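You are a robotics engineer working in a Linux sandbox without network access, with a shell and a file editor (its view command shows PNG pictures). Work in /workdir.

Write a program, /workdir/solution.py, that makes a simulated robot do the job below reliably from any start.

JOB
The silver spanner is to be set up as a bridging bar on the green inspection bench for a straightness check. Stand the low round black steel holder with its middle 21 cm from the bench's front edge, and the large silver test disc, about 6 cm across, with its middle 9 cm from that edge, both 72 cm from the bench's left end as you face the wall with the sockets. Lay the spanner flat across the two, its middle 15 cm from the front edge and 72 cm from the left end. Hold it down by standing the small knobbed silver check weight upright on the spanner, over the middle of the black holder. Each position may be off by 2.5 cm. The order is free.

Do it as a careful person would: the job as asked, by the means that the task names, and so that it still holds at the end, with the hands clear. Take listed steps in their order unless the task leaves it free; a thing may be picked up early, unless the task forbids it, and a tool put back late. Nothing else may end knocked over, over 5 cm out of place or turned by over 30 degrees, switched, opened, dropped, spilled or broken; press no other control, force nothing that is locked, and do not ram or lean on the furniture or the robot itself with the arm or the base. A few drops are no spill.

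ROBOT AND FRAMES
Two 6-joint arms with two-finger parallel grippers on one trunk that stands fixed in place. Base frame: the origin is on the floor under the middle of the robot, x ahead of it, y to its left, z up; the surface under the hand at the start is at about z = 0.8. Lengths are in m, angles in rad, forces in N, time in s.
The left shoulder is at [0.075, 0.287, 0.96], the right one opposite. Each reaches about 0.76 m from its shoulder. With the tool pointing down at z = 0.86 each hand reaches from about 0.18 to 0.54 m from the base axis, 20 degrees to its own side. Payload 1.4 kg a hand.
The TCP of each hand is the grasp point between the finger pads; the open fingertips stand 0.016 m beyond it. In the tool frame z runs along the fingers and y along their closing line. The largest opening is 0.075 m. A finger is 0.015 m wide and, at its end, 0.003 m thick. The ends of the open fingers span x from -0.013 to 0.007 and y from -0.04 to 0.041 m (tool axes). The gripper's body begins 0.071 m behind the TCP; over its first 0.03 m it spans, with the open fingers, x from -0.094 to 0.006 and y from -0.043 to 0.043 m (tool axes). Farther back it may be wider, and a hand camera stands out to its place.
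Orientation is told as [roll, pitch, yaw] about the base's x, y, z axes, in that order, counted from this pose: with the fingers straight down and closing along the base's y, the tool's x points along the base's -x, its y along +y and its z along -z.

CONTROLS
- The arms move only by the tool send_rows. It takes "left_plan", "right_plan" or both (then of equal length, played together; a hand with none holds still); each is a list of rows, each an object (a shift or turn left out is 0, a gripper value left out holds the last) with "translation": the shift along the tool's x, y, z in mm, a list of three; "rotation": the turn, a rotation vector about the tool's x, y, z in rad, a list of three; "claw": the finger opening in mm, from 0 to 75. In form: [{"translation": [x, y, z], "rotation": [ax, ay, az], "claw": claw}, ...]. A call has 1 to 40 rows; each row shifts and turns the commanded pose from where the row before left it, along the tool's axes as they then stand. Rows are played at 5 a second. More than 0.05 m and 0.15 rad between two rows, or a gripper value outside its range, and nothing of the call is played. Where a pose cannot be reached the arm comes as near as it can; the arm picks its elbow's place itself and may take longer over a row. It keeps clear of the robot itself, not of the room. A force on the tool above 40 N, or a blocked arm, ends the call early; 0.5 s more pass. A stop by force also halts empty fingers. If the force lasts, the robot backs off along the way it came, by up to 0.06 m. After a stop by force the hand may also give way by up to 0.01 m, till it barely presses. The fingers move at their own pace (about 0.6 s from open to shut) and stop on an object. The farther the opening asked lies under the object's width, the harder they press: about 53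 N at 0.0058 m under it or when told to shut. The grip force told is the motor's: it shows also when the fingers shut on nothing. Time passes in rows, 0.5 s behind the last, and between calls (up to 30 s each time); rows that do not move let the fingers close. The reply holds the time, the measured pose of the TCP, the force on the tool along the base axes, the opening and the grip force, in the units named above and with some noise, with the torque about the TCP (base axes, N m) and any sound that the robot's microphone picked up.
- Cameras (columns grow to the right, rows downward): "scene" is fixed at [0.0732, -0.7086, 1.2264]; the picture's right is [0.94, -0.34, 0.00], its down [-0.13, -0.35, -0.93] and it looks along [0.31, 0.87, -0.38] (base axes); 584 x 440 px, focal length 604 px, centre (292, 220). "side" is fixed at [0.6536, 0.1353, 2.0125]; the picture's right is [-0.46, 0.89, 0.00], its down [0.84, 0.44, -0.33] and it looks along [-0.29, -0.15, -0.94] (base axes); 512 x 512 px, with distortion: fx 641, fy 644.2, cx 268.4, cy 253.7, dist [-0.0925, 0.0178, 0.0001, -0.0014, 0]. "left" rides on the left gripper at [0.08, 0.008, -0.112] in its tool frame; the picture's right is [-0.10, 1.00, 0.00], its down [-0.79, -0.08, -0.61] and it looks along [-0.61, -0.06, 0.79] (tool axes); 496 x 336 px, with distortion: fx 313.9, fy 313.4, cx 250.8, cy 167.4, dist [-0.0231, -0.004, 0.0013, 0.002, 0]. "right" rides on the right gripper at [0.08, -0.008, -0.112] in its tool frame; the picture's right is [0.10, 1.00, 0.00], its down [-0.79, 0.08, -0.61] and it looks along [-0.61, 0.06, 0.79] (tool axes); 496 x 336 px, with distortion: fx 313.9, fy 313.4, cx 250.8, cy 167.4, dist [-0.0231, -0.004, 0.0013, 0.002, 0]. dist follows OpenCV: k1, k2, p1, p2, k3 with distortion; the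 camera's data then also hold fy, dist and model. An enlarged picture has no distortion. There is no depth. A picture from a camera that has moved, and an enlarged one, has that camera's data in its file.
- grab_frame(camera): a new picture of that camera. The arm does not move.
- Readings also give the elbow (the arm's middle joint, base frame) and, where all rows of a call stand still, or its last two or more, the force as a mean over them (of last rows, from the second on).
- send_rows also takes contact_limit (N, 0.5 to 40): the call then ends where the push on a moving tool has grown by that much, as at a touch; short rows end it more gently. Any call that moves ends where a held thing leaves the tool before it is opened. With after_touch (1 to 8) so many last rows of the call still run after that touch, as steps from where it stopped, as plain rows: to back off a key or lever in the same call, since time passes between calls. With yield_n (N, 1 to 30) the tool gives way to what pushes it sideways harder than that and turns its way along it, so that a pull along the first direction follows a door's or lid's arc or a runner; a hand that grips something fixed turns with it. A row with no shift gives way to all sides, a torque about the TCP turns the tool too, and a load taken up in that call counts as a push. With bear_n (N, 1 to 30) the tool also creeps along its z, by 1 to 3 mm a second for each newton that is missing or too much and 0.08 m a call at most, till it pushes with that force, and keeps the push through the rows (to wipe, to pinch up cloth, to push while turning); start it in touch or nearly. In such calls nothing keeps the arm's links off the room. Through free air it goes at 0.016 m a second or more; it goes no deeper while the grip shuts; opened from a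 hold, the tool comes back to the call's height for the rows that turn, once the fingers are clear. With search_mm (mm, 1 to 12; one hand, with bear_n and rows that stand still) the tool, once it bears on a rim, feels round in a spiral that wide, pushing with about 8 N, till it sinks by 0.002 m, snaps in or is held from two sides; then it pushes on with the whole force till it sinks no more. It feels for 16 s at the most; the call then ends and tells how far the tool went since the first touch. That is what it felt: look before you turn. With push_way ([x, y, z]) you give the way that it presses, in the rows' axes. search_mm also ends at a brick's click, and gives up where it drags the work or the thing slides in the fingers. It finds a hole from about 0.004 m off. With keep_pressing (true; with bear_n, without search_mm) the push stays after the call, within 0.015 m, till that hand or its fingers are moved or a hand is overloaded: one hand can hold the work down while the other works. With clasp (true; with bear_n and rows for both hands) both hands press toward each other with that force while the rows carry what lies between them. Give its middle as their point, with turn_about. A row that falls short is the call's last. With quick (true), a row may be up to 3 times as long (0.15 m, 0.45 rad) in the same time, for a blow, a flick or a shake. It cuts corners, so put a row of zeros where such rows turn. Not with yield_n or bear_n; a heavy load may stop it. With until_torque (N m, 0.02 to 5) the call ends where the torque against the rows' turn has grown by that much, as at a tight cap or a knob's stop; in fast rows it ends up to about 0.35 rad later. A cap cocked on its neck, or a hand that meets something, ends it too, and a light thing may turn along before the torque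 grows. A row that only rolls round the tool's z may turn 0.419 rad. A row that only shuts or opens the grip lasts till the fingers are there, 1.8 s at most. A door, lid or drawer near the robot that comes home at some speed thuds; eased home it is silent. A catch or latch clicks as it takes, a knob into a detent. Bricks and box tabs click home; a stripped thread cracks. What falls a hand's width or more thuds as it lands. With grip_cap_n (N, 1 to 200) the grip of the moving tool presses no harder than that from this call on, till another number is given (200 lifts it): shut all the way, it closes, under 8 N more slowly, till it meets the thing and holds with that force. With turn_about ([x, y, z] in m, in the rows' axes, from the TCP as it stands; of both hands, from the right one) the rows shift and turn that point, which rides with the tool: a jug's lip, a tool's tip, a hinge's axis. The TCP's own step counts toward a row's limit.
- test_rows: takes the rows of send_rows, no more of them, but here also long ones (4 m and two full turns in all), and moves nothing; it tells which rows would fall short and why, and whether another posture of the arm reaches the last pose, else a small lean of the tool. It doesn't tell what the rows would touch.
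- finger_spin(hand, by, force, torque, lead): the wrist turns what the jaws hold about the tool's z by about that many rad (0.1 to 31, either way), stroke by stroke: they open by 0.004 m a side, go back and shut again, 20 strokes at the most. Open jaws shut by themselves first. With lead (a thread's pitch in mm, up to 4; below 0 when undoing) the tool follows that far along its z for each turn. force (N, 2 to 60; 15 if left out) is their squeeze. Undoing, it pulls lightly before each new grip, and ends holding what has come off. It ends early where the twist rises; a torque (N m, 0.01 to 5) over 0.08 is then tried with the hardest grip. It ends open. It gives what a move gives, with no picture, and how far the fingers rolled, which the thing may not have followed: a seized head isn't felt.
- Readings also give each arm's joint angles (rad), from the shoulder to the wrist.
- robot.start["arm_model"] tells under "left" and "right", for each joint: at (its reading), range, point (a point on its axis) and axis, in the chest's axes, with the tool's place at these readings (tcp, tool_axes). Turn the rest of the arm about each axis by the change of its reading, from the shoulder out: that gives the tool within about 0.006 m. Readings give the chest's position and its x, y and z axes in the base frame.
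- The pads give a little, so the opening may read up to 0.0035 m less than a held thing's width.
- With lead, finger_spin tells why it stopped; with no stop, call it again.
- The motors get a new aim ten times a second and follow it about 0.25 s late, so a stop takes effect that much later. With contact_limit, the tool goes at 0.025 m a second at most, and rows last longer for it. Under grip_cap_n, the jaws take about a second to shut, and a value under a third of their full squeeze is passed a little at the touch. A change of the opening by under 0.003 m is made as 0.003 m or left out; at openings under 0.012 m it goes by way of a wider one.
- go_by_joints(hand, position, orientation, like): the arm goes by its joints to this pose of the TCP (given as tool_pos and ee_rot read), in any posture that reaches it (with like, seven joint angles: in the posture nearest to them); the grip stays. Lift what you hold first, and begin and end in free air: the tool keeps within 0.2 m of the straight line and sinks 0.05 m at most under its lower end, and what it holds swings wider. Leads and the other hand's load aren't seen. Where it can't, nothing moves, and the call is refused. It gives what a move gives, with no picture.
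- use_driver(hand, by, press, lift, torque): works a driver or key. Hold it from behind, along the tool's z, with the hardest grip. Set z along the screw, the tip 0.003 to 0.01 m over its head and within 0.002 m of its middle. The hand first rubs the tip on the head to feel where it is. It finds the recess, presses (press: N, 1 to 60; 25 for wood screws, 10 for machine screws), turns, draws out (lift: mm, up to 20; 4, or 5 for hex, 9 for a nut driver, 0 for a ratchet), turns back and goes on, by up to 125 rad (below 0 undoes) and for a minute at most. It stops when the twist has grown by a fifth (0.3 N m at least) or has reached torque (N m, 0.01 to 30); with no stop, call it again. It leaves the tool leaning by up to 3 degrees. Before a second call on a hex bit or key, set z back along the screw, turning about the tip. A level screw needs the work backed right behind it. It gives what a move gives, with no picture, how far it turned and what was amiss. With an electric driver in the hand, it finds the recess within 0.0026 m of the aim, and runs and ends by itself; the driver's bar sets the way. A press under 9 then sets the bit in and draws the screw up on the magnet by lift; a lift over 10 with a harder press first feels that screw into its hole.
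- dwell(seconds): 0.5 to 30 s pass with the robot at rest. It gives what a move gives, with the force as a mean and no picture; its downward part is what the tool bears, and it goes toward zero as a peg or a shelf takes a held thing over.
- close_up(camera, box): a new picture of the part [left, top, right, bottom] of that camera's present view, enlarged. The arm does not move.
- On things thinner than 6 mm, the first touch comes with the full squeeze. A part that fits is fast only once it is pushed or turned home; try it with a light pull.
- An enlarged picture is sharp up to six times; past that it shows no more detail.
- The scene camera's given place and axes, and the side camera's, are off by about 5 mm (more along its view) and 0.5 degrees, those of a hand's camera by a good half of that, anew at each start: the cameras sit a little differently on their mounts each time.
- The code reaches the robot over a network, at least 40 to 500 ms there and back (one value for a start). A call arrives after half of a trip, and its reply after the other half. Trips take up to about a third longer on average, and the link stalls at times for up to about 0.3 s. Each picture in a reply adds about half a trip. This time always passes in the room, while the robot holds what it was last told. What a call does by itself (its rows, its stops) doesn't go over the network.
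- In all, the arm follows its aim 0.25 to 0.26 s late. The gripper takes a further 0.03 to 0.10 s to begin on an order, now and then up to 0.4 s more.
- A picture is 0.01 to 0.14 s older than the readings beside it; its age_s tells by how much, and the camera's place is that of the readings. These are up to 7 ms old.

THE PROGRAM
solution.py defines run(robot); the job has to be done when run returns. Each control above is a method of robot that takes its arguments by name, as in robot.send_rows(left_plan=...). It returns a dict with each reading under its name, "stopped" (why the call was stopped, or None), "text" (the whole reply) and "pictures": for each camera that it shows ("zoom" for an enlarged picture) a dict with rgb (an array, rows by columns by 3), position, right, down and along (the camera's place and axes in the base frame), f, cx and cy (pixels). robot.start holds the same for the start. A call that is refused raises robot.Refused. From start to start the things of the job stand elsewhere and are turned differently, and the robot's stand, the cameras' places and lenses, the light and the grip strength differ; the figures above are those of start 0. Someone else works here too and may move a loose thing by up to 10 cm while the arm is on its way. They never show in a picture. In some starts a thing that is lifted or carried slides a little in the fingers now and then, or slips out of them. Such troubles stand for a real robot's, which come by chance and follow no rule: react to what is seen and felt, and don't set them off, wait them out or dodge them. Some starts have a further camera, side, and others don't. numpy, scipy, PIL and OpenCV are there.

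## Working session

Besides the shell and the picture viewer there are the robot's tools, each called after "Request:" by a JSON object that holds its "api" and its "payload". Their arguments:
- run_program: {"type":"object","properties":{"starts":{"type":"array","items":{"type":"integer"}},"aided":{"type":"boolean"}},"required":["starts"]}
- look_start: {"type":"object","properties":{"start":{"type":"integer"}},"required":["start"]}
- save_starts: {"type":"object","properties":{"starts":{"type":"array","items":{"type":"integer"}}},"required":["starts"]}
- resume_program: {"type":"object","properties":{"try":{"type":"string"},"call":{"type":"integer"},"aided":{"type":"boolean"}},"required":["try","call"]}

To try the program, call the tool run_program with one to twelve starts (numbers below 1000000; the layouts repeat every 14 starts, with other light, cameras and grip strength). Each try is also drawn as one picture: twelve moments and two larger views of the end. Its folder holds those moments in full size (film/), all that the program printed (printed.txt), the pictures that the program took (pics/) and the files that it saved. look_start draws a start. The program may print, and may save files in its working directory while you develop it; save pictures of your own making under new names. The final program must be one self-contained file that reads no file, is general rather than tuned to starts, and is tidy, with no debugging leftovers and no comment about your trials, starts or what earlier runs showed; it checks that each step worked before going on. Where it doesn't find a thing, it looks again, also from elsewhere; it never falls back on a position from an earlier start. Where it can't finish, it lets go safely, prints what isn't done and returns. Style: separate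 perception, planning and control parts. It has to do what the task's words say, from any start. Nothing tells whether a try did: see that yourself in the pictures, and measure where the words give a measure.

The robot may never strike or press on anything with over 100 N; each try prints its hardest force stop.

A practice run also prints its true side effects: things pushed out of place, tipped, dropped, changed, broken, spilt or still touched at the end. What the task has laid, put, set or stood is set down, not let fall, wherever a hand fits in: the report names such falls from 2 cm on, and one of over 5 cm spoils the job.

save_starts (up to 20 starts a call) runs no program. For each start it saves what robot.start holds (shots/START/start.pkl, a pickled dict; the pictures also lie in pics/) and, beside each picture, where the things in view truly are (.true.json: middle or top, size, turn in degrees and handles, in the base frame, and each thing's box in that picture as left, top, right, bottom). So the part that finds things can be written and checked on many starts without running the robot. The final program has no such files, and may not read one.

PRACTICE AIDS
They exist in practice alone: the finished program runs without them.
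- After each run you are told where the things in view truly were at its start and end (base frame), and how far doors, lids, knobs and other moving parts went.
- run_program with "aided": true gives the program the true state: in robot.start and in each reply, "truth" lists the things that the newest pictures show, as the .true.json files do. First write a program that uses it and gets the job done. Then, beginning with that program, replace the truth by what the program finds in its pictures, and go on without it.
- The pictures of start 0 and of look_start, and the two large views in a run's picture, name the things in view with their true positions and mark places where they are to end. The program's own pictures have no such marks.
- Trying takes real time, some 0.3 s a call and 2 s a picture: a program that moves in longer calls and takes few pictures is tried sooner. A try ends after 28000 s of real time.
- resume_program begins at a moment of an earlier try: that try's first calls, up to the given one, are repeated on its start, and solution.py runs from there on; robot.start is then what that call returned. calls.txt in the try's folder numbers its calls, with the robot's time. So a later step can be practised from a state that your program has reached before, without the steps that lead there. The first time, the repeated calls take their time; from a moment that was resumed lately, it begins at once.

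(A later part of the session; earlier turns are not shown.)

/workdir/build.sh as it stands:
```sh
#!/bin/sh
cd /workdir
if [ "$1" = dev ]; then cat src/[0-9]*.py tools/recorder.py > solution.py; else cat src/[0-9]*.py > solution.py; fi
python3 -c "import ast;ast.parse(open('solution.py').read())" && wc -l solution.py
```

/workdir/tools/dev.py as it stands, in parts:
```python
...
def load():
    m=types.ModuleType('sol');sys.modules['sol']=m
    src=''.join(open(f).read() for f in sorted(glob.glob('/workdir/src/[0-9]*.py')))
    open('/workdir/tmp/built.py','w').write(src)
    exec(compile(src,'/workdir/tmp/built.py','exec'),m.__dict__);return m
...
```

View /workdir/runs/025_start107/film.png

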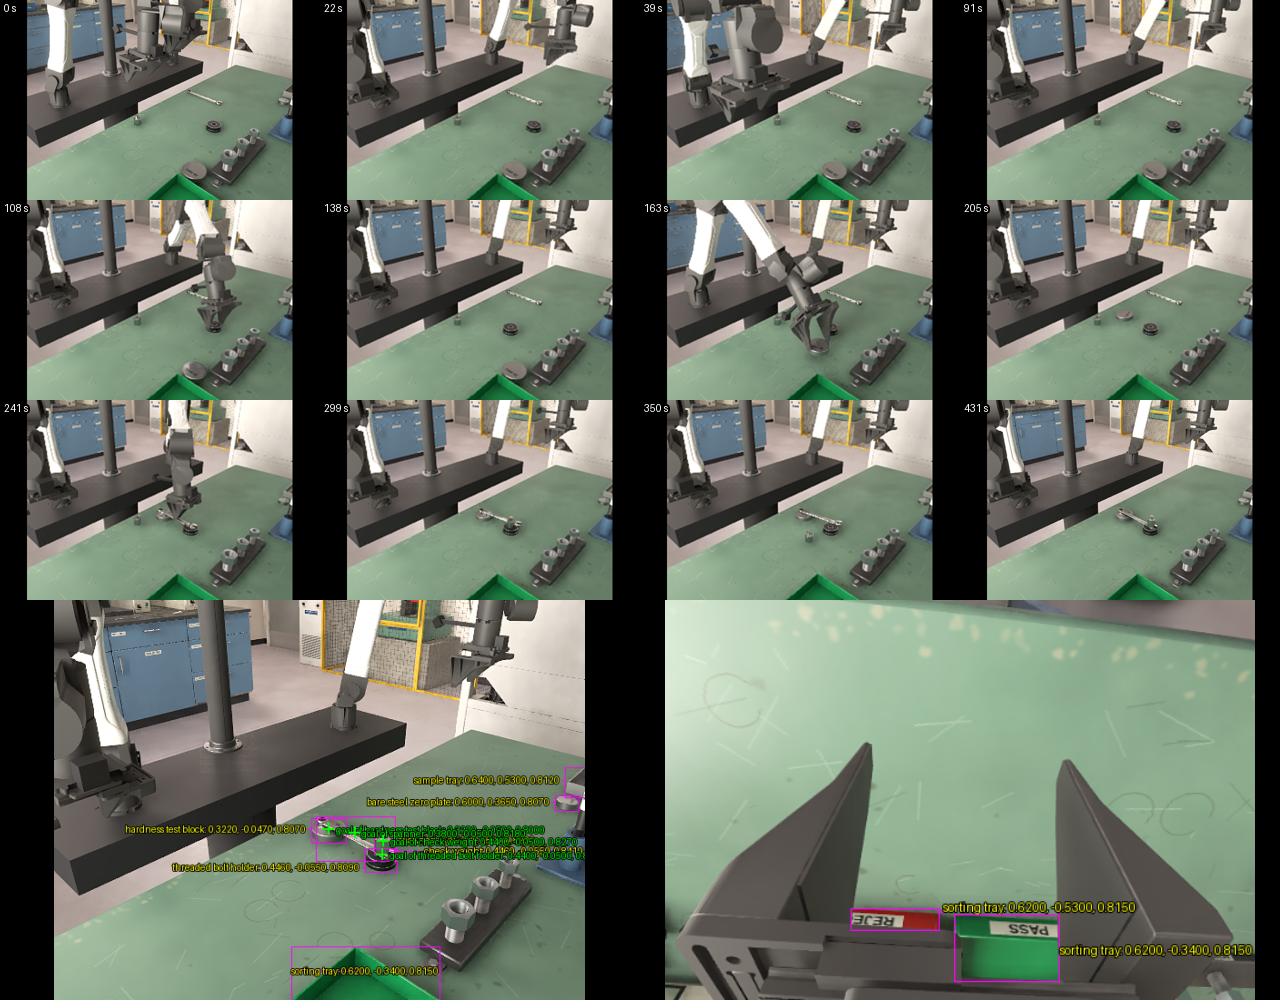

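```bash
cd /workdir && ./build.sh dev && cat tools/recorder.py && cat tools/odd.py | head -60
```

```text
1957 solution.py


# dev only: record every call and the program's beliefs
import pickle, sys as _sys
_notes = []
_P = lambda p: p and (p.p.copy(), p.R.copy())
def _state(scene):
    return dict(poses={k.name: _P(p) for k, p in scene.poses.items()}, missing=[k.name for k in scene.missing], corner=_P(scene.corner))
class _Rec:
    def __init__(s, robot):
        s.robot, s.start, s.Refused, s.log = robot, robot.start, robot.Refused, []
    def __getattr__(s, name):
        def call(**kw):
            reply = getattr(s.robot, name)(**kw)
            f, where, belief = _sys._getframe(1), [], {}
            while f:
                where.append(f.f_code.co_name); me = f.f_locals.get('self')
                if isinstance(me, Job):
                    belief['tools'] = {n: _P(h.tool) for n, h in me.hands.items()}
                    belief['cams'] = {n: (_P(h.camera.mount), h.camera.grey) for n, h in me.hands.items()}
                    if me.scene: belief.update(_state(me.scene))
                if isinstance(me, Errand):
                    belief['errand'] = (me.shape.name, me.hand.name, me.held and _P(me.held.on_tool))
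                f = f.f_back
            s.log.append(dict(call=name, kw=kw, reply=dict(reply), where=where[::-1][-9:], before=belief, notes=_notes[:]))
            del _notes[:]
            return reply
        return call
_rating = Scene._rating
def _noting(self, shape, evidence, pose, *a, **k):
    r = _rating(self, shape, evidence, pose, *a, **k)
    if _sys._getframe(1).f_code.co_name == 'follow': _notes.append(('f', shape.name, pose.p, float(r[0]), float(r[1])))
    return r
Scene._rating = _noting
_erating = Evidence.rating
def _enoting(self, shape, pose, *a, **k):
    r = _erating(self, shape, pose, *a, **k)
    if _sys._getframe(2).f_code.co_name == 'update': _notes.append(('h', shape.name, pose.p, float(r[0]), float(r[1])))
    return r
Evidence.rating = _enoting
_place = BenchMap.place
def _placing(self, view, *a):
    r = _place(self, view, *a); _notes.append(('p', r, view.residue)); return r
BenchMap.place = _placing
_run = run
def run(robot):
    rec = _Rec(robot)
    try:
        _run(rec)
    finally:
        pickle.dump(dict(start=dict(robot.start), log=rec.log), open('calls.pkl', 'wb'))
"""odd.py RUNPREFIX: only the unusual moments and the worst ratings of each run"""
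import sys;sys.path.insert(0,'/workdir/tools')
from dev import *
import subprocess,re
for run in sorted(glob.glob('/workdir/runs/'+sys.argv[1]+'*')):
    name=run.split('/')[-1]
    out=subprocess.run([sys.executable,'/workdir/tools/trace.py',name],capture_output=True,text=True)
    lines=out.stdout.splitlines();print('==',name,out.stderr[-200:])
    low={};zs=[];seenraw=0
    for l in lines:
        if any(k in l for k in('JUMP','MISSING','NOMAP','stopped','search')) or ('raw' in l and 'raw' not in prev): print('  ',l[:150])
        prev=l
        for k,a,b in re.findall(r' ([hdsw])(?:\[[^\]]*\])? r(-?\d+),(-?\d+)',l):
            if 'JUMP' not in l and 'MISS' not in l: low[k]=min(low.get(k,99),int(b))
        zs+=[(int(z),k) for k,z in re.findall(r' ([HDSW])\[[^\]]*\] t\S+ z(-?\d+)',l)]
    print('   lowest ratings',low,'highest carry',max(zs,default=0))
```

Request:
{"api": "run_program", "payload": {"starts": [107], "aided": true}}

```text
start 107: the program ran to its end; ended at 520 s after 388 calls; force stops 0; side effects: none; picture: runs/026_start107/film.png
truly, at the start (base frame, m): threaded bolt holder middle [0.493, 0.012, 0.809], turned -142.0 degrees; inspection bench front top [0.37, -0.05, 0.8], turned -90.0 degrees; hardness test block middle [0.57, -0.205, 0.807], turned 179.0 degrees; spanner middle [0.341, 0.181, 0.804], turned 0.0 degrees; check weight middle [0.287, -0.146, 0.818], turned 106.0 degrees; m-twenty-four gauged nut middle [0.63, -0.145, 0.855], turned -90.0 degrees; m-twenty gauged nut middle [0.63, -0.07, 0.854], turned -90.0 degrees; m-sixteen gauged nut middle [0.63, 0.005, 0.853], turned -90.0 degrees; sorting tray middle [0.62, -0.34, 0.815], turned -90.0 degrees; m-sixteen test stud middle [0.68, 0.14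, 0.933], turned -90.0 degrees; m-sixteen test stud middle [0.68, 0.21, 0.933], turned -90.0 degrees
truly, at the end (base frame, m): threaded bolt holder middle [0.443, -0.054, 0.809], turned -151.0 degrees; inspection bench front top [0.37, -0.05, 0.8], turned -90.0 degrees; hardness test block middle [0.319, -0.051, 0.807], turned -60.0 degrees; spanner middle [0.376, -0.052, 0.82], turned -1.0 degrees; check weight middle [0.443, -0.052, 0.841], turned 92.0 degrees; m-sixteen hex nut middle [0.612, 0.468, 0.81], turned -67.0 degrees; m-sixteen hex nut middle [0.612, 0.53, 0.81], turned -54.0 degrees; m-sixteen hex bolt middle [0.62, -0.53, 0.813], turned -170.0 degrees; sorting tray middle [0.62, -0.53, 0.815], turned -90.0 degrees; bare steel zero plate middle [0.6, 0.365, 0.807], turned -83.0 degrees; sorting tray middle [0.62, -0.34, 0.815], turned -90.0 degrees; sample tray middle [0.64, 0.53, 0.812], turned -90.0 degrees; m-sixteen hex nut middle [0.668, 0.468, 0.81], turned -55.0 degrees; m-sixteen hex nut middle [0.668, 0.53, 0.81], turned -67.0 degrees; m-twelve hex bolt middle [0.585, -0.697, 0.808], turned 97.0 degrees; m-sixteen hex nut middle [0.668, 0.592, 0.81], turned -81.0 degrees
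truly, parts that move: demagnetiser power switch turns from 0 (shut) to 90 (open) degrees: 0 at the start, 0 to 0 on the way, 0 at the end; coating thickness gauge power switch turns from 0 (shut) to 90 (open) degrees: 0 at the start, 0 to 0 on the way, 0 at the end; coating thickness gauge zero button slides from 0 (shut) to 4 (open) mm: -0 at the start, -0 to -0 on the way, -0 at the end; torque checker power switch turns from 0 (shut) to 90 (open) degrees: 0 at the start, 0 to 0 on the way, 0 at the end; torque checker clear button slides from 0 (shut) to 4 (open) mm: -0 at the start, -0 to -0 on the way, -0 at the end
the right arm did not finish a move: stopped in row 4 (right hand): the held thing left the tool; the commanded pose is now the measured one; looking again
the left arm did not finish a move: stopped in row 1 (left hand): the held thing left the tool; the commanded pose is now the measured one; looking again
The bridging bar is set up.
```

```bash
cd /workdir && ./build.sh >/dev/null && python3 tools/trace.py 026_start107 | cut -c1-190 | sed -n 15,120p; python3 tools/odd.py 026
```

```text
93 r reach map d[-1 -1 0] r69,70,70/1.0
99 r check_hold  D[-1 -0 -0] t1/0 z0 r50,51/0.8
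104 r check_hold  D[-1 2 3] t0/1 z26 r73,78/0.8
116 r check_hold map D[-4 -5 3] t0/4 z25 r68,81/0.7
119 r check_hold  D[-4 -5 3] t0/4 z8 r38,51/0.7
124 r check_hold  D[-3 -6 3] t0/3 z10 r49,55/0.7
129 r check_hold  D[-3 -5 3] t0/3 z7 r22,29/0.7
136 r inspect map d[-3 2 0] r28,70,72/1.0 JUMP8
139 r reach map d[-3 1 0] r78,82,80/1.0
144 r reach map d[-3 1 0] r77,77,79/1.0
151 r check_hold  D[-3 1 1] t0/0 z0 r84,81/0.8
155 r check_hold  D[-3 1 1] t0/0 z25 r64,79/0.8
158 r check_hold map D[-3 0 1] t0/0 z24 r67,79/0.8
161 r check_hold  D[-3 0 -1] t0/0 z8 r73,86/0.8
169 r inspect map d[-3 1 0] r67,72,72/1.0
173 l reach map s[-1 2 0] r86,86,86/0.6
176 l reach map s[-1 2 0] r84,85,85/0.6
182 l check_hold  S[-1 1 0] t0/1 z-0
185 l check_hold  S[-1 0 2] t0/1 z23
197 l check_hold map S[-1 1 1] t2/1 z37
203 l check_hold  S[-1 0 2] t2/1 z24
210 l inspect map h[-2 1 0] r59,61,66/0.5 d[-2 2 0] r59,61,58/0.9 s[-1 1 1] r72,74,74/1.0
214 r reach map w[-2 0 -0] r56,58,61/1.0
217 r reach map w[-2 1 -0] r53,53,52/1.0
222 r check_hold  W[-3 1 -0] t0/0 z0 r49,60/0.6
225 r check_hold  W[-2 1 1] t0/0 z24 r65,67/0.5
230 312 r carry 4 cmd [25.3 18.6  0.2] got [27.3 18.6  2.2] F [1 0 0] w 0.0 stopped in row 4 (right hand): the held thing left the tool; the comma
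235 r inspect map w[-2 1 0] r6,24,49/1.0 JUMP15
239 l reach map w[0 1 0] r49,64,64/1.0
243 l reach map w[1 2 0] r63,64,64/1.0
249 l check_hold  W[1 3 0] t90/90 z12 r31,65/1.0
251 344 l carry/settle 1 cmd [ 4.3 -2.7  7.1] got [ 0.9 -0.1  3.3] F [-2 -0 0] w 0.0 stopped in row 1 (left hand): the held thing left the tool; the comman
256 l inspect map w[-1 1 0] r-0,3,49/1.0 JUMP75
260 r reach map w[-1 1 0] r52,55,55/1.0
263 r reach map w[-3 0 0] r50,52,52/1.0
268 r check_hold  W[-3 0 0] t90/90 z12 r30,46/0.9
271 r check_hold  W[-2 1 1] t90/90 z35 r47,49/0.9
283 r check_hold map W[-2 1 0] t91/91 z35 r53,59/0.9
289 r check_hold  W[-2 1 0] t90/90 z20 r54,63/0.9
296 r inspect map w[-2 0 0] r-1,40,40/1.0
299 r reach map w[-1 0 0] r53,54,54/1.0
303 r reach map w[-1 0 0] r52,52,52/1.0
308 r check_hold  W[-1 0 -0] t90/90 z12 r37,43/1.0
312 r check_hold  W[-1 -0 1] t90/90 z35 r35,39/0.8
326 r check_hold map W[-2 0 0] t10/10 z28 r53,57/0.7
329 r check_hold  W[-1 1 -0] t10/10 z9 r47,47/0.7
335 r check_hold  W[-1 1 1] t10/10 z11 r54,40/0.7
341 r check_hold  W[-2 1 0] t10/10 z10 r49,45/0.7
348 r inspect map w[-2 1 -0] r32,56,56/1.0
351 r reach map w[-2 1 -0] r62,64,64/1.0
356 r reach map w[-2 0 -0] r51,53,52/1.0
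363 r check_hold  W[-2 1 -1] t0/0 z-0 r64,72/0.7
367 r check_hold  W[-1 0 1] t0/0 z28 r74,77/0.6
375 r check_hold map W[-2 1 1] t0/0 z36 r71,73/0.6
380 r check_hold  W[-1 1 1] t0/0 z31 r67,69/0.6
387 r inspect map h[-1 2 0] r55,55,53/0.5 d[-3 1 0] r48,52,48/0.9 s[-1 -0 1] r69,78,79/0.9 w[-3 1 1] r47,52,52/1.0
== 026_start107 
   136 r inspect map d[-3 2 0] r28,70,72/1.0 JUMP8
   230 312 r carry 4 cmd [25.3 18.6  0.2] got [27.3 18.6  2.2] F [1 0 0] w 0.0 stopped in row 4 (right hand): the held thing left the tool; the comma
   235 r inspect map w[-2 1 0] r6,24,49/1.0 JUMP15
   251 344 l carry/settle 1 cmd [ 4.3 -2.7  7.1] got [ 0.9 -0.1  3.3] F [-2 -0 0] w 0.0 stopped in row 1 (left hand): the held thing left the tool; the c
   256 l inspect map w[-1 1 0] r-0,3,49/1.0 JUMP75
   lowest ratings {'h': 55, 'd': 52, 's': 74, 'w': 40} highest carry (37, 'S')
```

```bash
cd /workdir && awk '$4=="grab_frame"{printf "%s:%s ",$1,$2}' runs/025_start107/calls.txt; echo; ls runs/025_start107/pics | grep png | tr '\n' ' '; ls runs/025_start107/film
```

```text
4:5.7 7:9.1 10:12.5 13:16.1 16:19.5 19:23.1 22:26.5 25:29.9 28:33.0 31:35.6 34:39.2 37:42.8 40:46.6 43:50.0 46:54.0 49:57.4 52:60.8 55:64.2 59:96.8 64:102.1 70:109.1 74:113.4 79:118.2 84:123.1 91:132.3 95:143.6 98:146.8 104:154.0 109:159.5 121:175.9 124:179.0 129:184.4 134:189.8 141:200.9 145:209.5 148:213.0 154:219.4 157:222.5 169:236.7 172:239.6 179:248.4 183:259.1 186:262.7 191:268.7 194:271.9 204:284.3 212:293.1 216:304.9 219:308.4 228:317.6 232:321.4 239:330.4 243:334.2 251:344.2 255:356.1 258:360.1 264:367.0 268:371.4 271:374.4 274:377.5 281:386.5 284:390.8 288:395.2 294:402.0 297:405.1 304:413.4 308:416.9 316:425.9 
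000_left.png 000_right.png 000_scene.png 000_side.png 005_left.png 008_left.png 012_left.png 015_left.png 019_left.png 023_left.png 026_left.png 030_left.png 033_left.png 037_right.png 040_right.png 044_right.png 048_right.png 051_right.png 055_right.png 058_right.png 062_right.png 065_right.png 071_left.png 077_left.png 084_left.png 088_left.png 094_left.png 100_left.png 108_left.png 113_right.png 117_right.png 124_right.png 129_right.png 143_right.png 146_right.png 152_right.png 157_right.png 165_right.png 170_left.png 173_left.png 180_left.png 183_left.png 196_left.png 199_left.png 207_left.png 212_right.png 215_right.png 221_right.png 224_right.png 235_right.png 243_right.png 248_left.png 251_left.png 261_left.png 265_left.png 272_left.png 277_left.png 285_left.png 290_right.png 293_right.png 299_right.png 304_right.png 307_right.png 310_right.png 317_right.png 321_right.png 325_right.png 331_right.png 334_right.png 342_right.png 346_right.png 354_right.png 00_0s.png
01_22s.png
02_39s.png
03_91s.png
04_108s.png
05_138s.png
06_163s.png
07_205s.png
08_241s.png
09_299s.png
10_350s.png
11_431s.png
```

```bash
cd /workdir && python3 - <<'E'
import cv2,numpy as np
names="183_left 196_left 199_left 207_left 224_right 235_right 243_right 248_left 251_left 290_right 293_right 299_right 304_right 307_right 310_right 317_right".split()
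ims=[]
for n in names:
    im=cv2.imread(f'runs/025_start107/pics/{n}.png'); cv2.putText(im,n,(5,18),0,0.6,(0,255,255),2); ims.append(im)
cv2.imwrite('tmp/a.png',np.vstack([np.hstack(ims[i:i+4]) for i in range(0,16,4)]))
E
```

```text
(no output)
```

View /workdir/tmp/a.png

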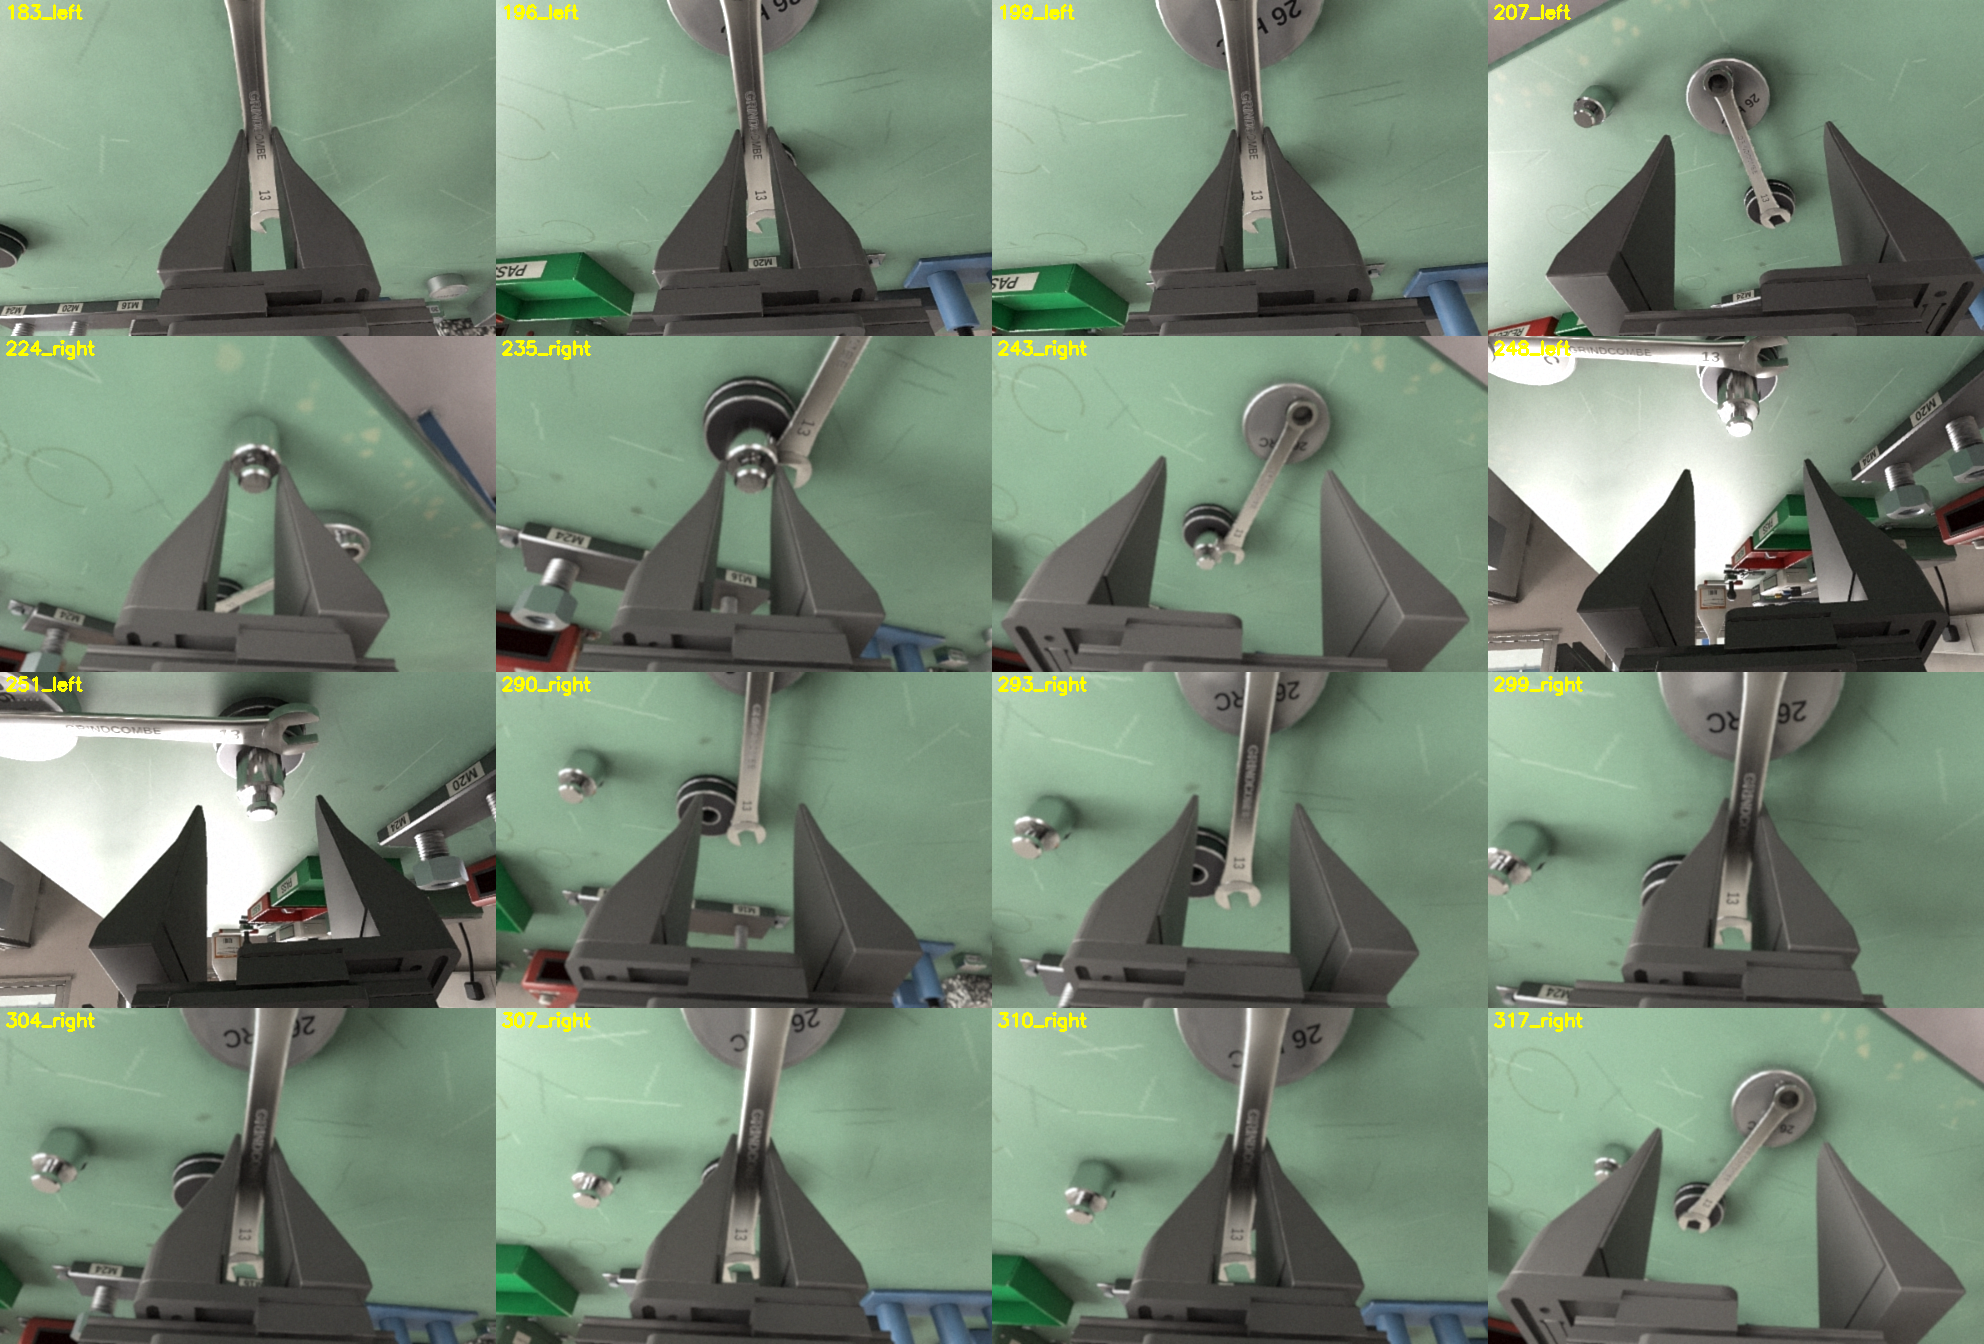

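```bash
cd /workdir && python3 - <<'E'
import json,numpy as np
for n in "212_right 215_right 221_right 224_right 235_right 243_right 321_right 325_right 331_right 334_right 342_right 346_right".split():
    j=json.load(open(f'runs/025_start107/pics/{n}.json'))
    R=np.array([j['right'],j['down'],j['along']]).T
    # nominal mount
    Rm=np.array([[0.10,1.00,0.00],[-0.79,0.08,-0.61],[-0.61,0.06,0.79]]).T
    u,_,vt=np.linalg.svd(Rm);Rm=u@vt
    Rt=R@Rm.T; p=np.array(j['position'])-Rt@np.array([0.08,-0.008,-0.112])
    print(n,np.round(p,4),np.round(Rt[:,2],2),np.round(Rt[:,1],2))
E
sed -n 190,214p runs/025_start107/calls.txt; cat runs/025_start107/pics/235_right.json
```

```text
212_right [ 0.2836 -0.1369  0.8869] [ 0.18  0.15 -0.97] [-0.64  0.77  0.  ]
215_right [ 0.2845 -0.1344  0.8495] [ 0.18  0.15 -0.97] [-0.63  0.78  0.  ]
221_right [ 0.2864 -0.1329  0.8239] [ 0.18  0.15 -0.97] [-0.63  0.78  0.01]
224_right [ 0.2863 -0.1349  0.8498] [ 0.19  0.15 -0.97] [-0.63  0.77 -0.  ]
235_right [ 0.446  -0.0428  0.8614] [ 0.21  0.1  -0.97] [-0.38  0.92  0.01]
243_right [ 0.3206 -0.07    0.9208] [ 0.04  0.06 -1.  ] [-0.45  0.89  0.04]
321_right [ 0.4195 -0.1374  0.8838] [ 0.3   0.08 -0.95] [-0.23  0.97  0.01]
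325_right [ 0.4258 -0.1374  0.8499] [ 0.31  0.08 -0.95] [-0.21  0.98  0.01]
331_right [ 0.4317 -0.137   0.8264] [ 0.31  0.07 -0.95] [-0.21  0.98  0.01]
334_right [ 0.4309 -0.1373  0.8488] [ 0.3   0.07 -0.95] [-0.22  0.98  0.  ]
342_right [ 0.4485 -0.0454  0.864 ] [ 0.29  0.13 -0.95] [-0.38  0.93  0.01]
346_right [ 0.4465 -0.0441  0.8577] [ 0.29  0.13 -0.95] [-0.38  0.93  0.01]
190 268.6 s dwell
191 268.7 s grab_frame
192 270.5 s send_rows
193 271.8 s dwell
194 271.9 s grab_frame
195 273.1 s send_rows
196 274.2 s send_rows
197 275.3 s send_rows
198 276.7 s send_rows
199 278.2 s send_rows
200 279.7 s send_rows
201 281.3 s send_rows
202 282.8 s send_rows
203 284.1 s dwell
204 284.3 s grab_frame
205 285.5 s send_rows
206 286.4 s send_rows
207 287.2 s send_rows
208 288.3 s send_rows
209 289.6 s send_rows
210 291.6 s send_rows
211 292.9 s dwell
212 293.1 s grab_frame
213 298.6 s send_rows
214 303.4 s send_rows
{"position": [0.3535, -0.0911, 0.9515], "right": [-0.4693, 0.883, -0.0091], "down": [0.5498, 0.3003, 0.7794], "along": [0.691, 0.3608, -0.6264], "f": 313.9, "cx": 250.8, "cy": 167.4, "fy": 313.4, "dist": [-0.0231, -0.004, 0.0013, 0.002, 0], "model": "radial", "age_s": 0.039}
```

```bash
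cd /workdir && python3 - <<'E'
import cv2,numpy as np
names="215_right 221_right 224_right 235_right 334_right 342_right".split()
ims=[]
for n in names:
    im=cv2.imread(f'runs/025_start107/pics/{n}.png')[0:300,120:400]; im=cv2.resize(im,None,fx=2.2,fy=2.2,interpolation=cv2.INTER_CUBIC); cv2.putText(im,n,(5,18),0,0.6,(0,255,255),2); ims.append(im)
cv2.imwrite('tmp/a.png',np.vstack([np.hstack(ims[i:i+3]) for i in range(0,6,3)]))
E
```

```text
(no output)
```

View /workdir/tmp/a.png

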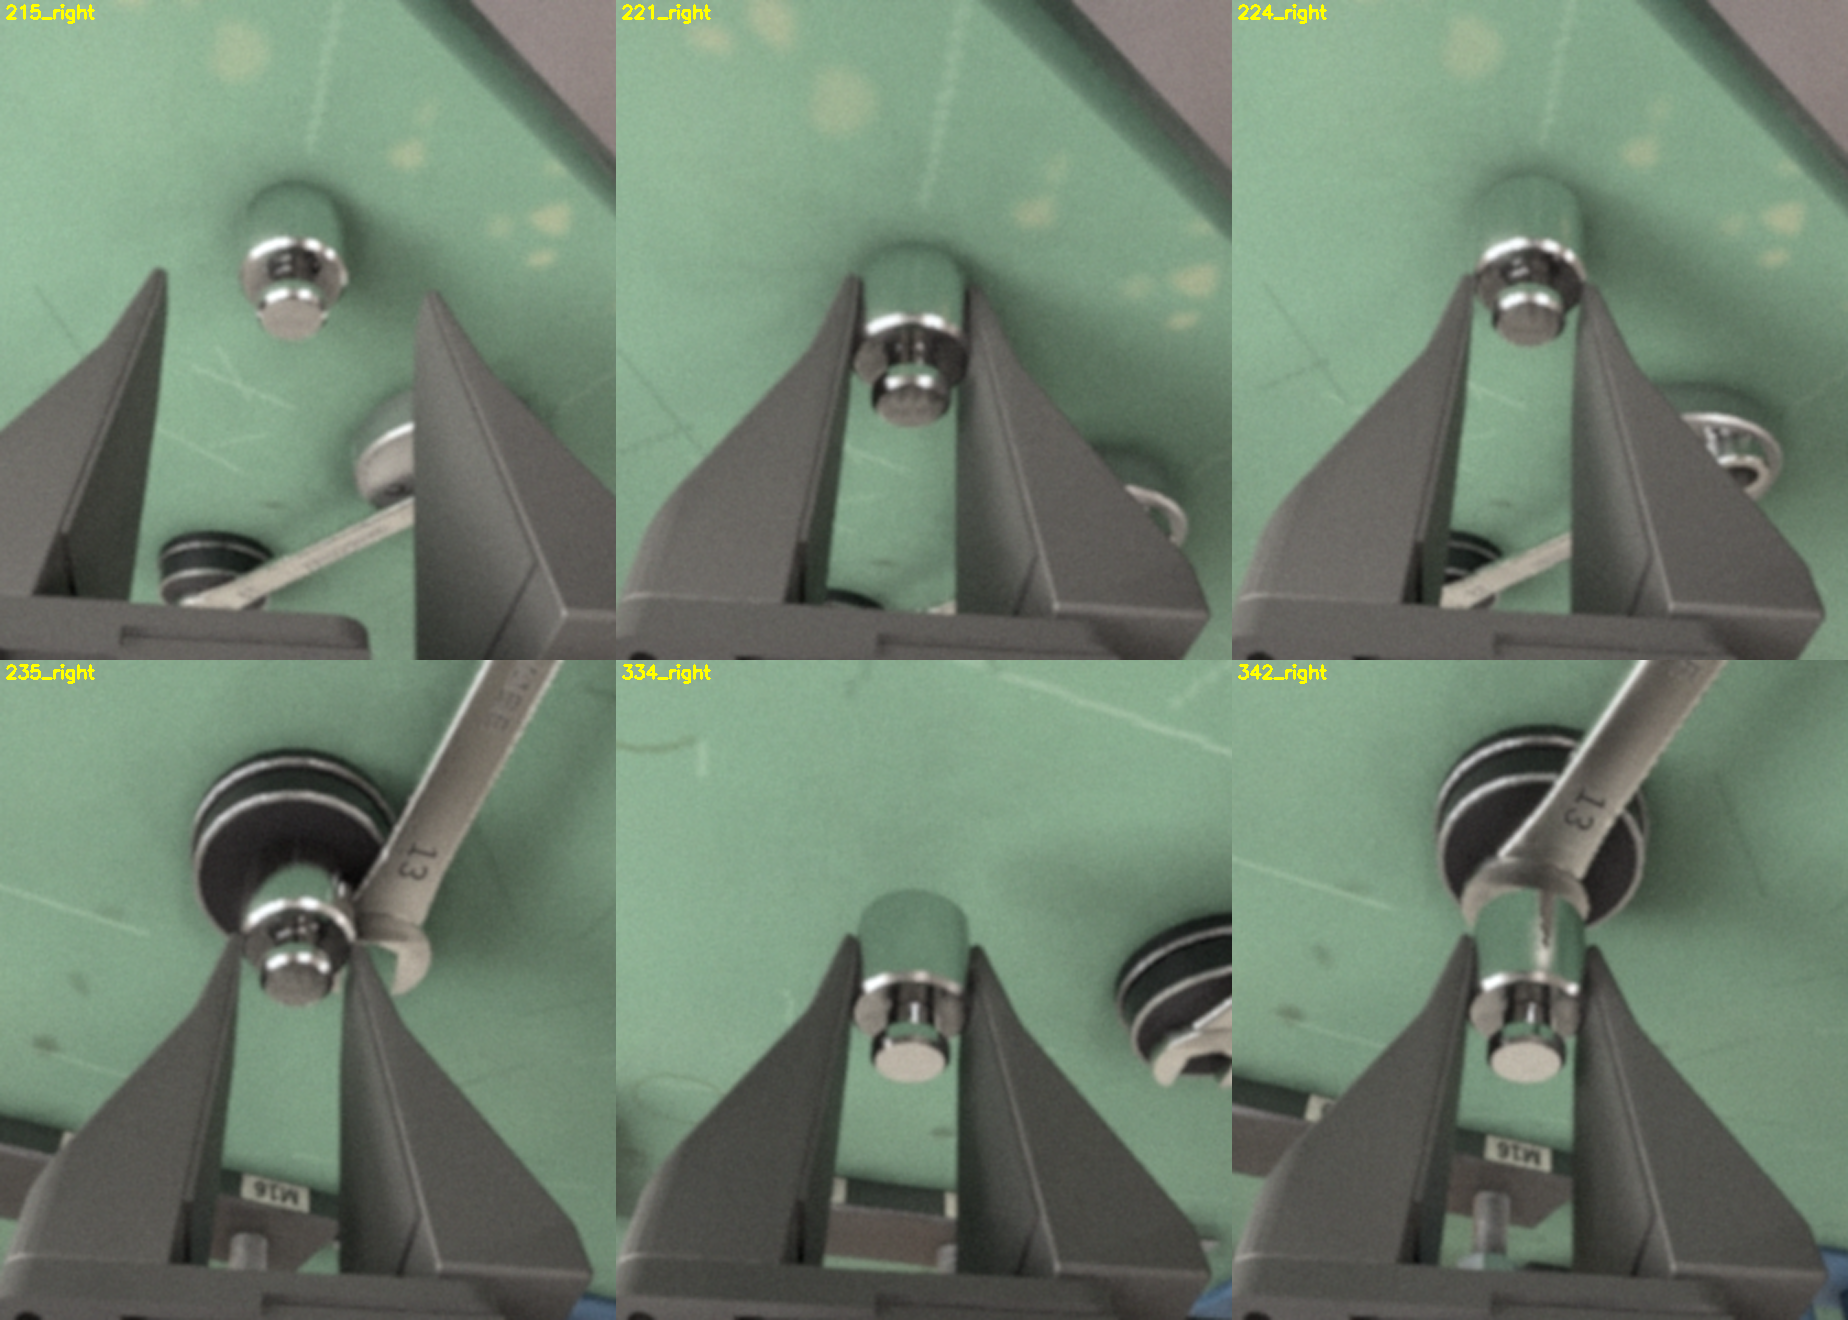

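```bash
cd /workdir && cat tools/dev.py tools/trace.py; cat tools/replay.py | head -50; ls runs/*/calls.pkl | wc -l; ls runs/*/calls.pkl | cut -d/ -f2 | cut -d_ -f1 | uniq -c; nproc
```

```text
import sys,glob,pickle,types,time
import numpy as np,cv2
np.set_printoptions(suppress=True,linewidth=200,precision=1)
def load():
    m=types.ModuleType('sol');sys.modules['sol']=m
    src=''.join(open(f).read() for f in sorted(glob.glob('/workdir/src/[0-9]*.py')))
    open('/workdir/tmp/built.py','w').write(src)
    exec(compile(src,'/workdir/tmp/built.py','exec'),m.__dict__);return m
S=load()
def read(run):
    d=pickle.load(open(f'/workdir/runs/{run}/log.pkl','rb'));st=d['start']
    arms={h:S.ArmModel(st,h) for h in S.HANDS};cams={h:S.HandCamera(st,h) for h in S.HANDS}
    V=[];last=st;T={t['name']:t for t in st.get('truth',[])}
    for e in d['log']:
        r=e['reply']
        if 't' in r: last=r
        if 'T' in e: T={**e['T'],**T}
        for k,p in r.get('pictures',{}).items():
            if k in S.HANDS or (k=='zoom' and e.get('cam') in S.HANDS):
                h=e['hand'];v=S.View(p,h,cams[h],arms[h],last);v.tag=e['tag'];v.truth={t['name']:t for t in r.get('truth',[])};V.append(v)
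    return st,arms,cams,V,T
def sheet(ims,n,out='/workdir/tmp/a.png',scale=1):
    ims=[cv2.resize(i,None,fx=scale,fy=scale,interpolation=cv2.INTER_AREA) if scale!=1 else i for i in ims]
    H=max(i.shape[0] for i in ims);W=max(i.shape[1] for i in ims);M=np.zeros(((len(ims)+n-1)//n*H,n*W,3),np.uint8)
    for k,i in enumerate(ims): M[k//n*H:k//n*H+i.shape[0],k%n*W:k%n*W+i.shape[1]]=i if i.ndim==3 else i[...,None]
    cv2.imwrite(out,M[:,:,::-1])
ref=np.load('/workdir/tools/map.npz')
def prepared(run):
    """survey-calibrated views (cached)"""
    st,arms,cams,V,T=read(run);sv=[v for v in V if v.tag=='sweep'][:20]
    for h in S.HANDS: S.calibrate_camera(cams[h],[v for v in sv if v.hand==h])
    M=S.BenchMap(sv)
    b=T['inspection bench front']['top'];R=S.Sheet(np.round([b[0]*1000-180,b[1]*1000-500]),S.blurred(ref['t'],0.7),ref['ok'].astype(np.float32))
    f=R.match(M.sheet,30);A,_=cv2.estimateAffine2D(f[0][:,:2]*1000,f[1][:,:2]*1000,ransacReprojThreshold=5)
    tomap=lambda p:np.r_[(A@np.r_[p[0]*1000,p[1]*1000,1])/1000,p[2]]
    return st,arms,cams,V,T,sv,M,tomap
RUNS=['007_start%d'%i for i in (0,2,3,5,6,7)]
N={'holder':'threaded bolt holder','disc':'hardness test block','spanner':'spanner','weight':'check weight'}
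def crop(v,sh,q,txt='',half=50,k=3):
    c=v.project(q.apply([0,0,sh.height/2]));M=np.array([[k,0,k*(half-c[0])],[0,k,k*(half-c[1])]],float)
    im=cv2.warpAffine(v.rgb,M,(2*half*k,)*2,flags=cv2.INTER_CUBIC)
    for p in v.project(q.apply(S.look_of(sh,q).edges(q.local(v.eye.p))[0])): cv2.circle(im,tuple(np.round((M@np.r_[p,1])*16).astype(int).tolist()),12,(255,0,0),-1,cv2.LINE_AA,4)
    cv2.putText(im,txt,(2,12),0,.45,(255,255,0));return im
def scene_of(path):
    sc,arms=pickle.load(open(path,'rb'));SH={s.name:s for s in S.SHAPES}
    sc.poses={SH[k.name]:p for k,p in sc.poses.items()};sc.missing={SH[k.name] for k in sc.missing};return sc,arms
"""trace.py RUN [a b] [-m]: beliefs against truth at each picture; -m also the moves"""
import sys;sys.path.insert(0,'/workdir/tools')
from dev import *
moves='-m' in sys.argv;A=[x for x in sys.argv[1:] if x!='-m']
run=glob.glob('/workdir/runs/'+A[0]+'*')[0];a=int(A[1]) if len(A)>1 else 38;b=int(A[2]) if len(A)>2 else 9999
d=pickle.load(open(run+'/calls.pkl','rb'));last=d['start'];L=d['log'];I=lambda v:'['+' '.join('%.0f'%x for x in v)+']'
first=None;SH={s.name:s for s in S.SHAPES};MID={'holder':.009,'disc':.0075,'spanner':.0045,'weight':.0175}
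for i,e in enumerate(L,1):
    r=e['reply'];w=[x for x in e['where'] if x not in('run','call','_send','_drive','follow','<module>','_run','view','views_from','work','move')]
    if a<=i<b:
        if e['call']=='send_rows':
            h='left' if 'left_plan' in e['kw'] else 'right';rows=e['kw'][h+'_plan'];P=S.reported_pose(last,h)
            if moves or r['stopped']: print(i,'%.0f'%r['t'],h[0],'/'.join(w[-2:]),len(rows),'cmd',P.R@np.sum([x['translation'] for x in rows],0),'got',(np.array(r[h+'_tool_pos'])-P.p)*1000,'F',I(r[h+'_ft_force']),'w %.1f'%(r[h+'_width']*1000),(r['stopped'] or '')[:70])
        elif i<len(L) and e['call']=='grab_frame':
            T={t['name']:t for t in r.get('truth',[])};nx=L[i];B=nx['before'];out=[]
            er=B.get('errand')
            if not er or er[2] is None: first=None
            for k,n in N.items():
                if k not in B.get('poses',{}): continue
                q=S.Pose(*B['poses'][k]);held=er and er[0]==k and er[2] is not None
                if held: q=S.Pose(*B['tools'][er[1]])@S.Pose(*er[2])
                if held and n in T:
                    first=first if first and first[0]==k else (k,S.Pose(*er[2]));raw=S.Pose(*B['tools'][er[1]])@first[1]
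                    if not np.allclose(raw.p,q.p): out.append('raw'+I((raw.apply([0,0,MID[k]])-T[n]['centre'])*1000)+'t%.0f'%np.degrees(np.arccos(min(1,raw.R[2,2]))))
                ns=[x for x in nx['notes'] if x[0]!='p' and x[1]==k];chg=k in e['before'].get('poses',{}) and np.linalg.norm(B['poses'][k][0]-e['before']['poses'][k][0])
                if not (held or chg or len(ns)>2 or k in B['missing']): continue
                s=k[0].upper() if held else k[0]
                if n in T: s+=I((q.apply([0,0,MID[k]])-T[n]['centre'])*1000)+(' t%.0f/%s z%.0f'%(np.degrees(np.arccos(min(1,q.R[2,2]))),T[n].get('tilt'),q.p[2]*1000-800) if held else '')
                if ns: s+=' r'+','.join('%.0f'%(100*x[3]) for x in ns[:2])+('' if len(ns)<3 else ',%.0f'%(100*max(x[3] for x in ns[2:])))+'/%.1f'%ns[0][4]
                s+=(' JUMP%.0f'%(chg*1000) if chg>.006 else '')+(' MISSING' if k in B['missing'] else '');out.append(s)
            pl=[x for x in nx['notes'] if x[0]=='p']
            print(i,e['kw']['camera'][0],w[-1],('' if not pl else 'map' if pl[0][1] else 'NOMAP'),*out)
    if 't' in r: last=r
"""Recorded pictures with the recorded beliefs, for testing perception offline."""
import sys;sys.path.insert(0,'/workdir/tools')
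from dev import *
SH={s.name:s for s in S.SHAPES};MID={'holder':.009,'disc':.0075,'spanner':.0045,'weight':.0175}
class Dummy:
    def distance(s,p): return np.ones(len(p))
    def __getattr__(s,n): return lambda *a,**k:None
def frames(run,which=None):
    d=pickle.load(open(glob.glob('/workdir/runs/'+run+'*')[0]+'/calls.pkl','rb'));L=d['log'];st=last=d['start']
    arms={h:S.ArmModel(st,h) for h in S.HANDS}
    for i,e in enumerate(L,1):
        r=e['reply']
        if 't' in r: last=r
        if e['call']!='grab_frame' or 'poses' not in e['before'] or i==len(L) or (which and i not in which): continue
        h=e['kw']['camera'];B,A=e['before'],L[i]['before'];cam=S.HandCamera(st,h);cam.mount=S.Pose(*B['cams'][h][0]);cam.grey=B['cams'][h][1]
        v=S.View(r['pictures'][h],h,cam,arms[h],last);v.read=S.Pose(*A['tools'][h])
        sc=S.Scene.__new__(S.Scene);sc.map=sc.relief=Dummy();sc.corner=S.Pose(*B['corner'])
        sc.poses={SH[k]:S.Pose(*p) for k,p in B['poses'].items()};sc.missing={SH[k] for k in B['missing']}
        er=B.get('errand');held=S.Held(SH[er[0]],S.Pose(*er[2])) if er and er[2] is not None else None
        v.i,v.where,v.after,v.notes=i,e['where'],{SH[k]:S.Pose(*p) for k,p in A['poses'].items()},L[i]['notes']
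        v.truth={SH[k]:t for k,n in N.items() for t in r.get('truth',[]) if t['name']==n}
        yield v,sc,held
def err(v,sh,q): return (q.apply([0,0,MID[sh.name]])-v.truth[sh]['centre'])*1000
61
      1 008
      1 009
      2 010
      4 011
      5 012
      4 013
      3 014
      1 015
      3 016
      3 017
      5 018
      6 019
     10 020
      4 021
      2 022
      6 023
      1 026
2
```

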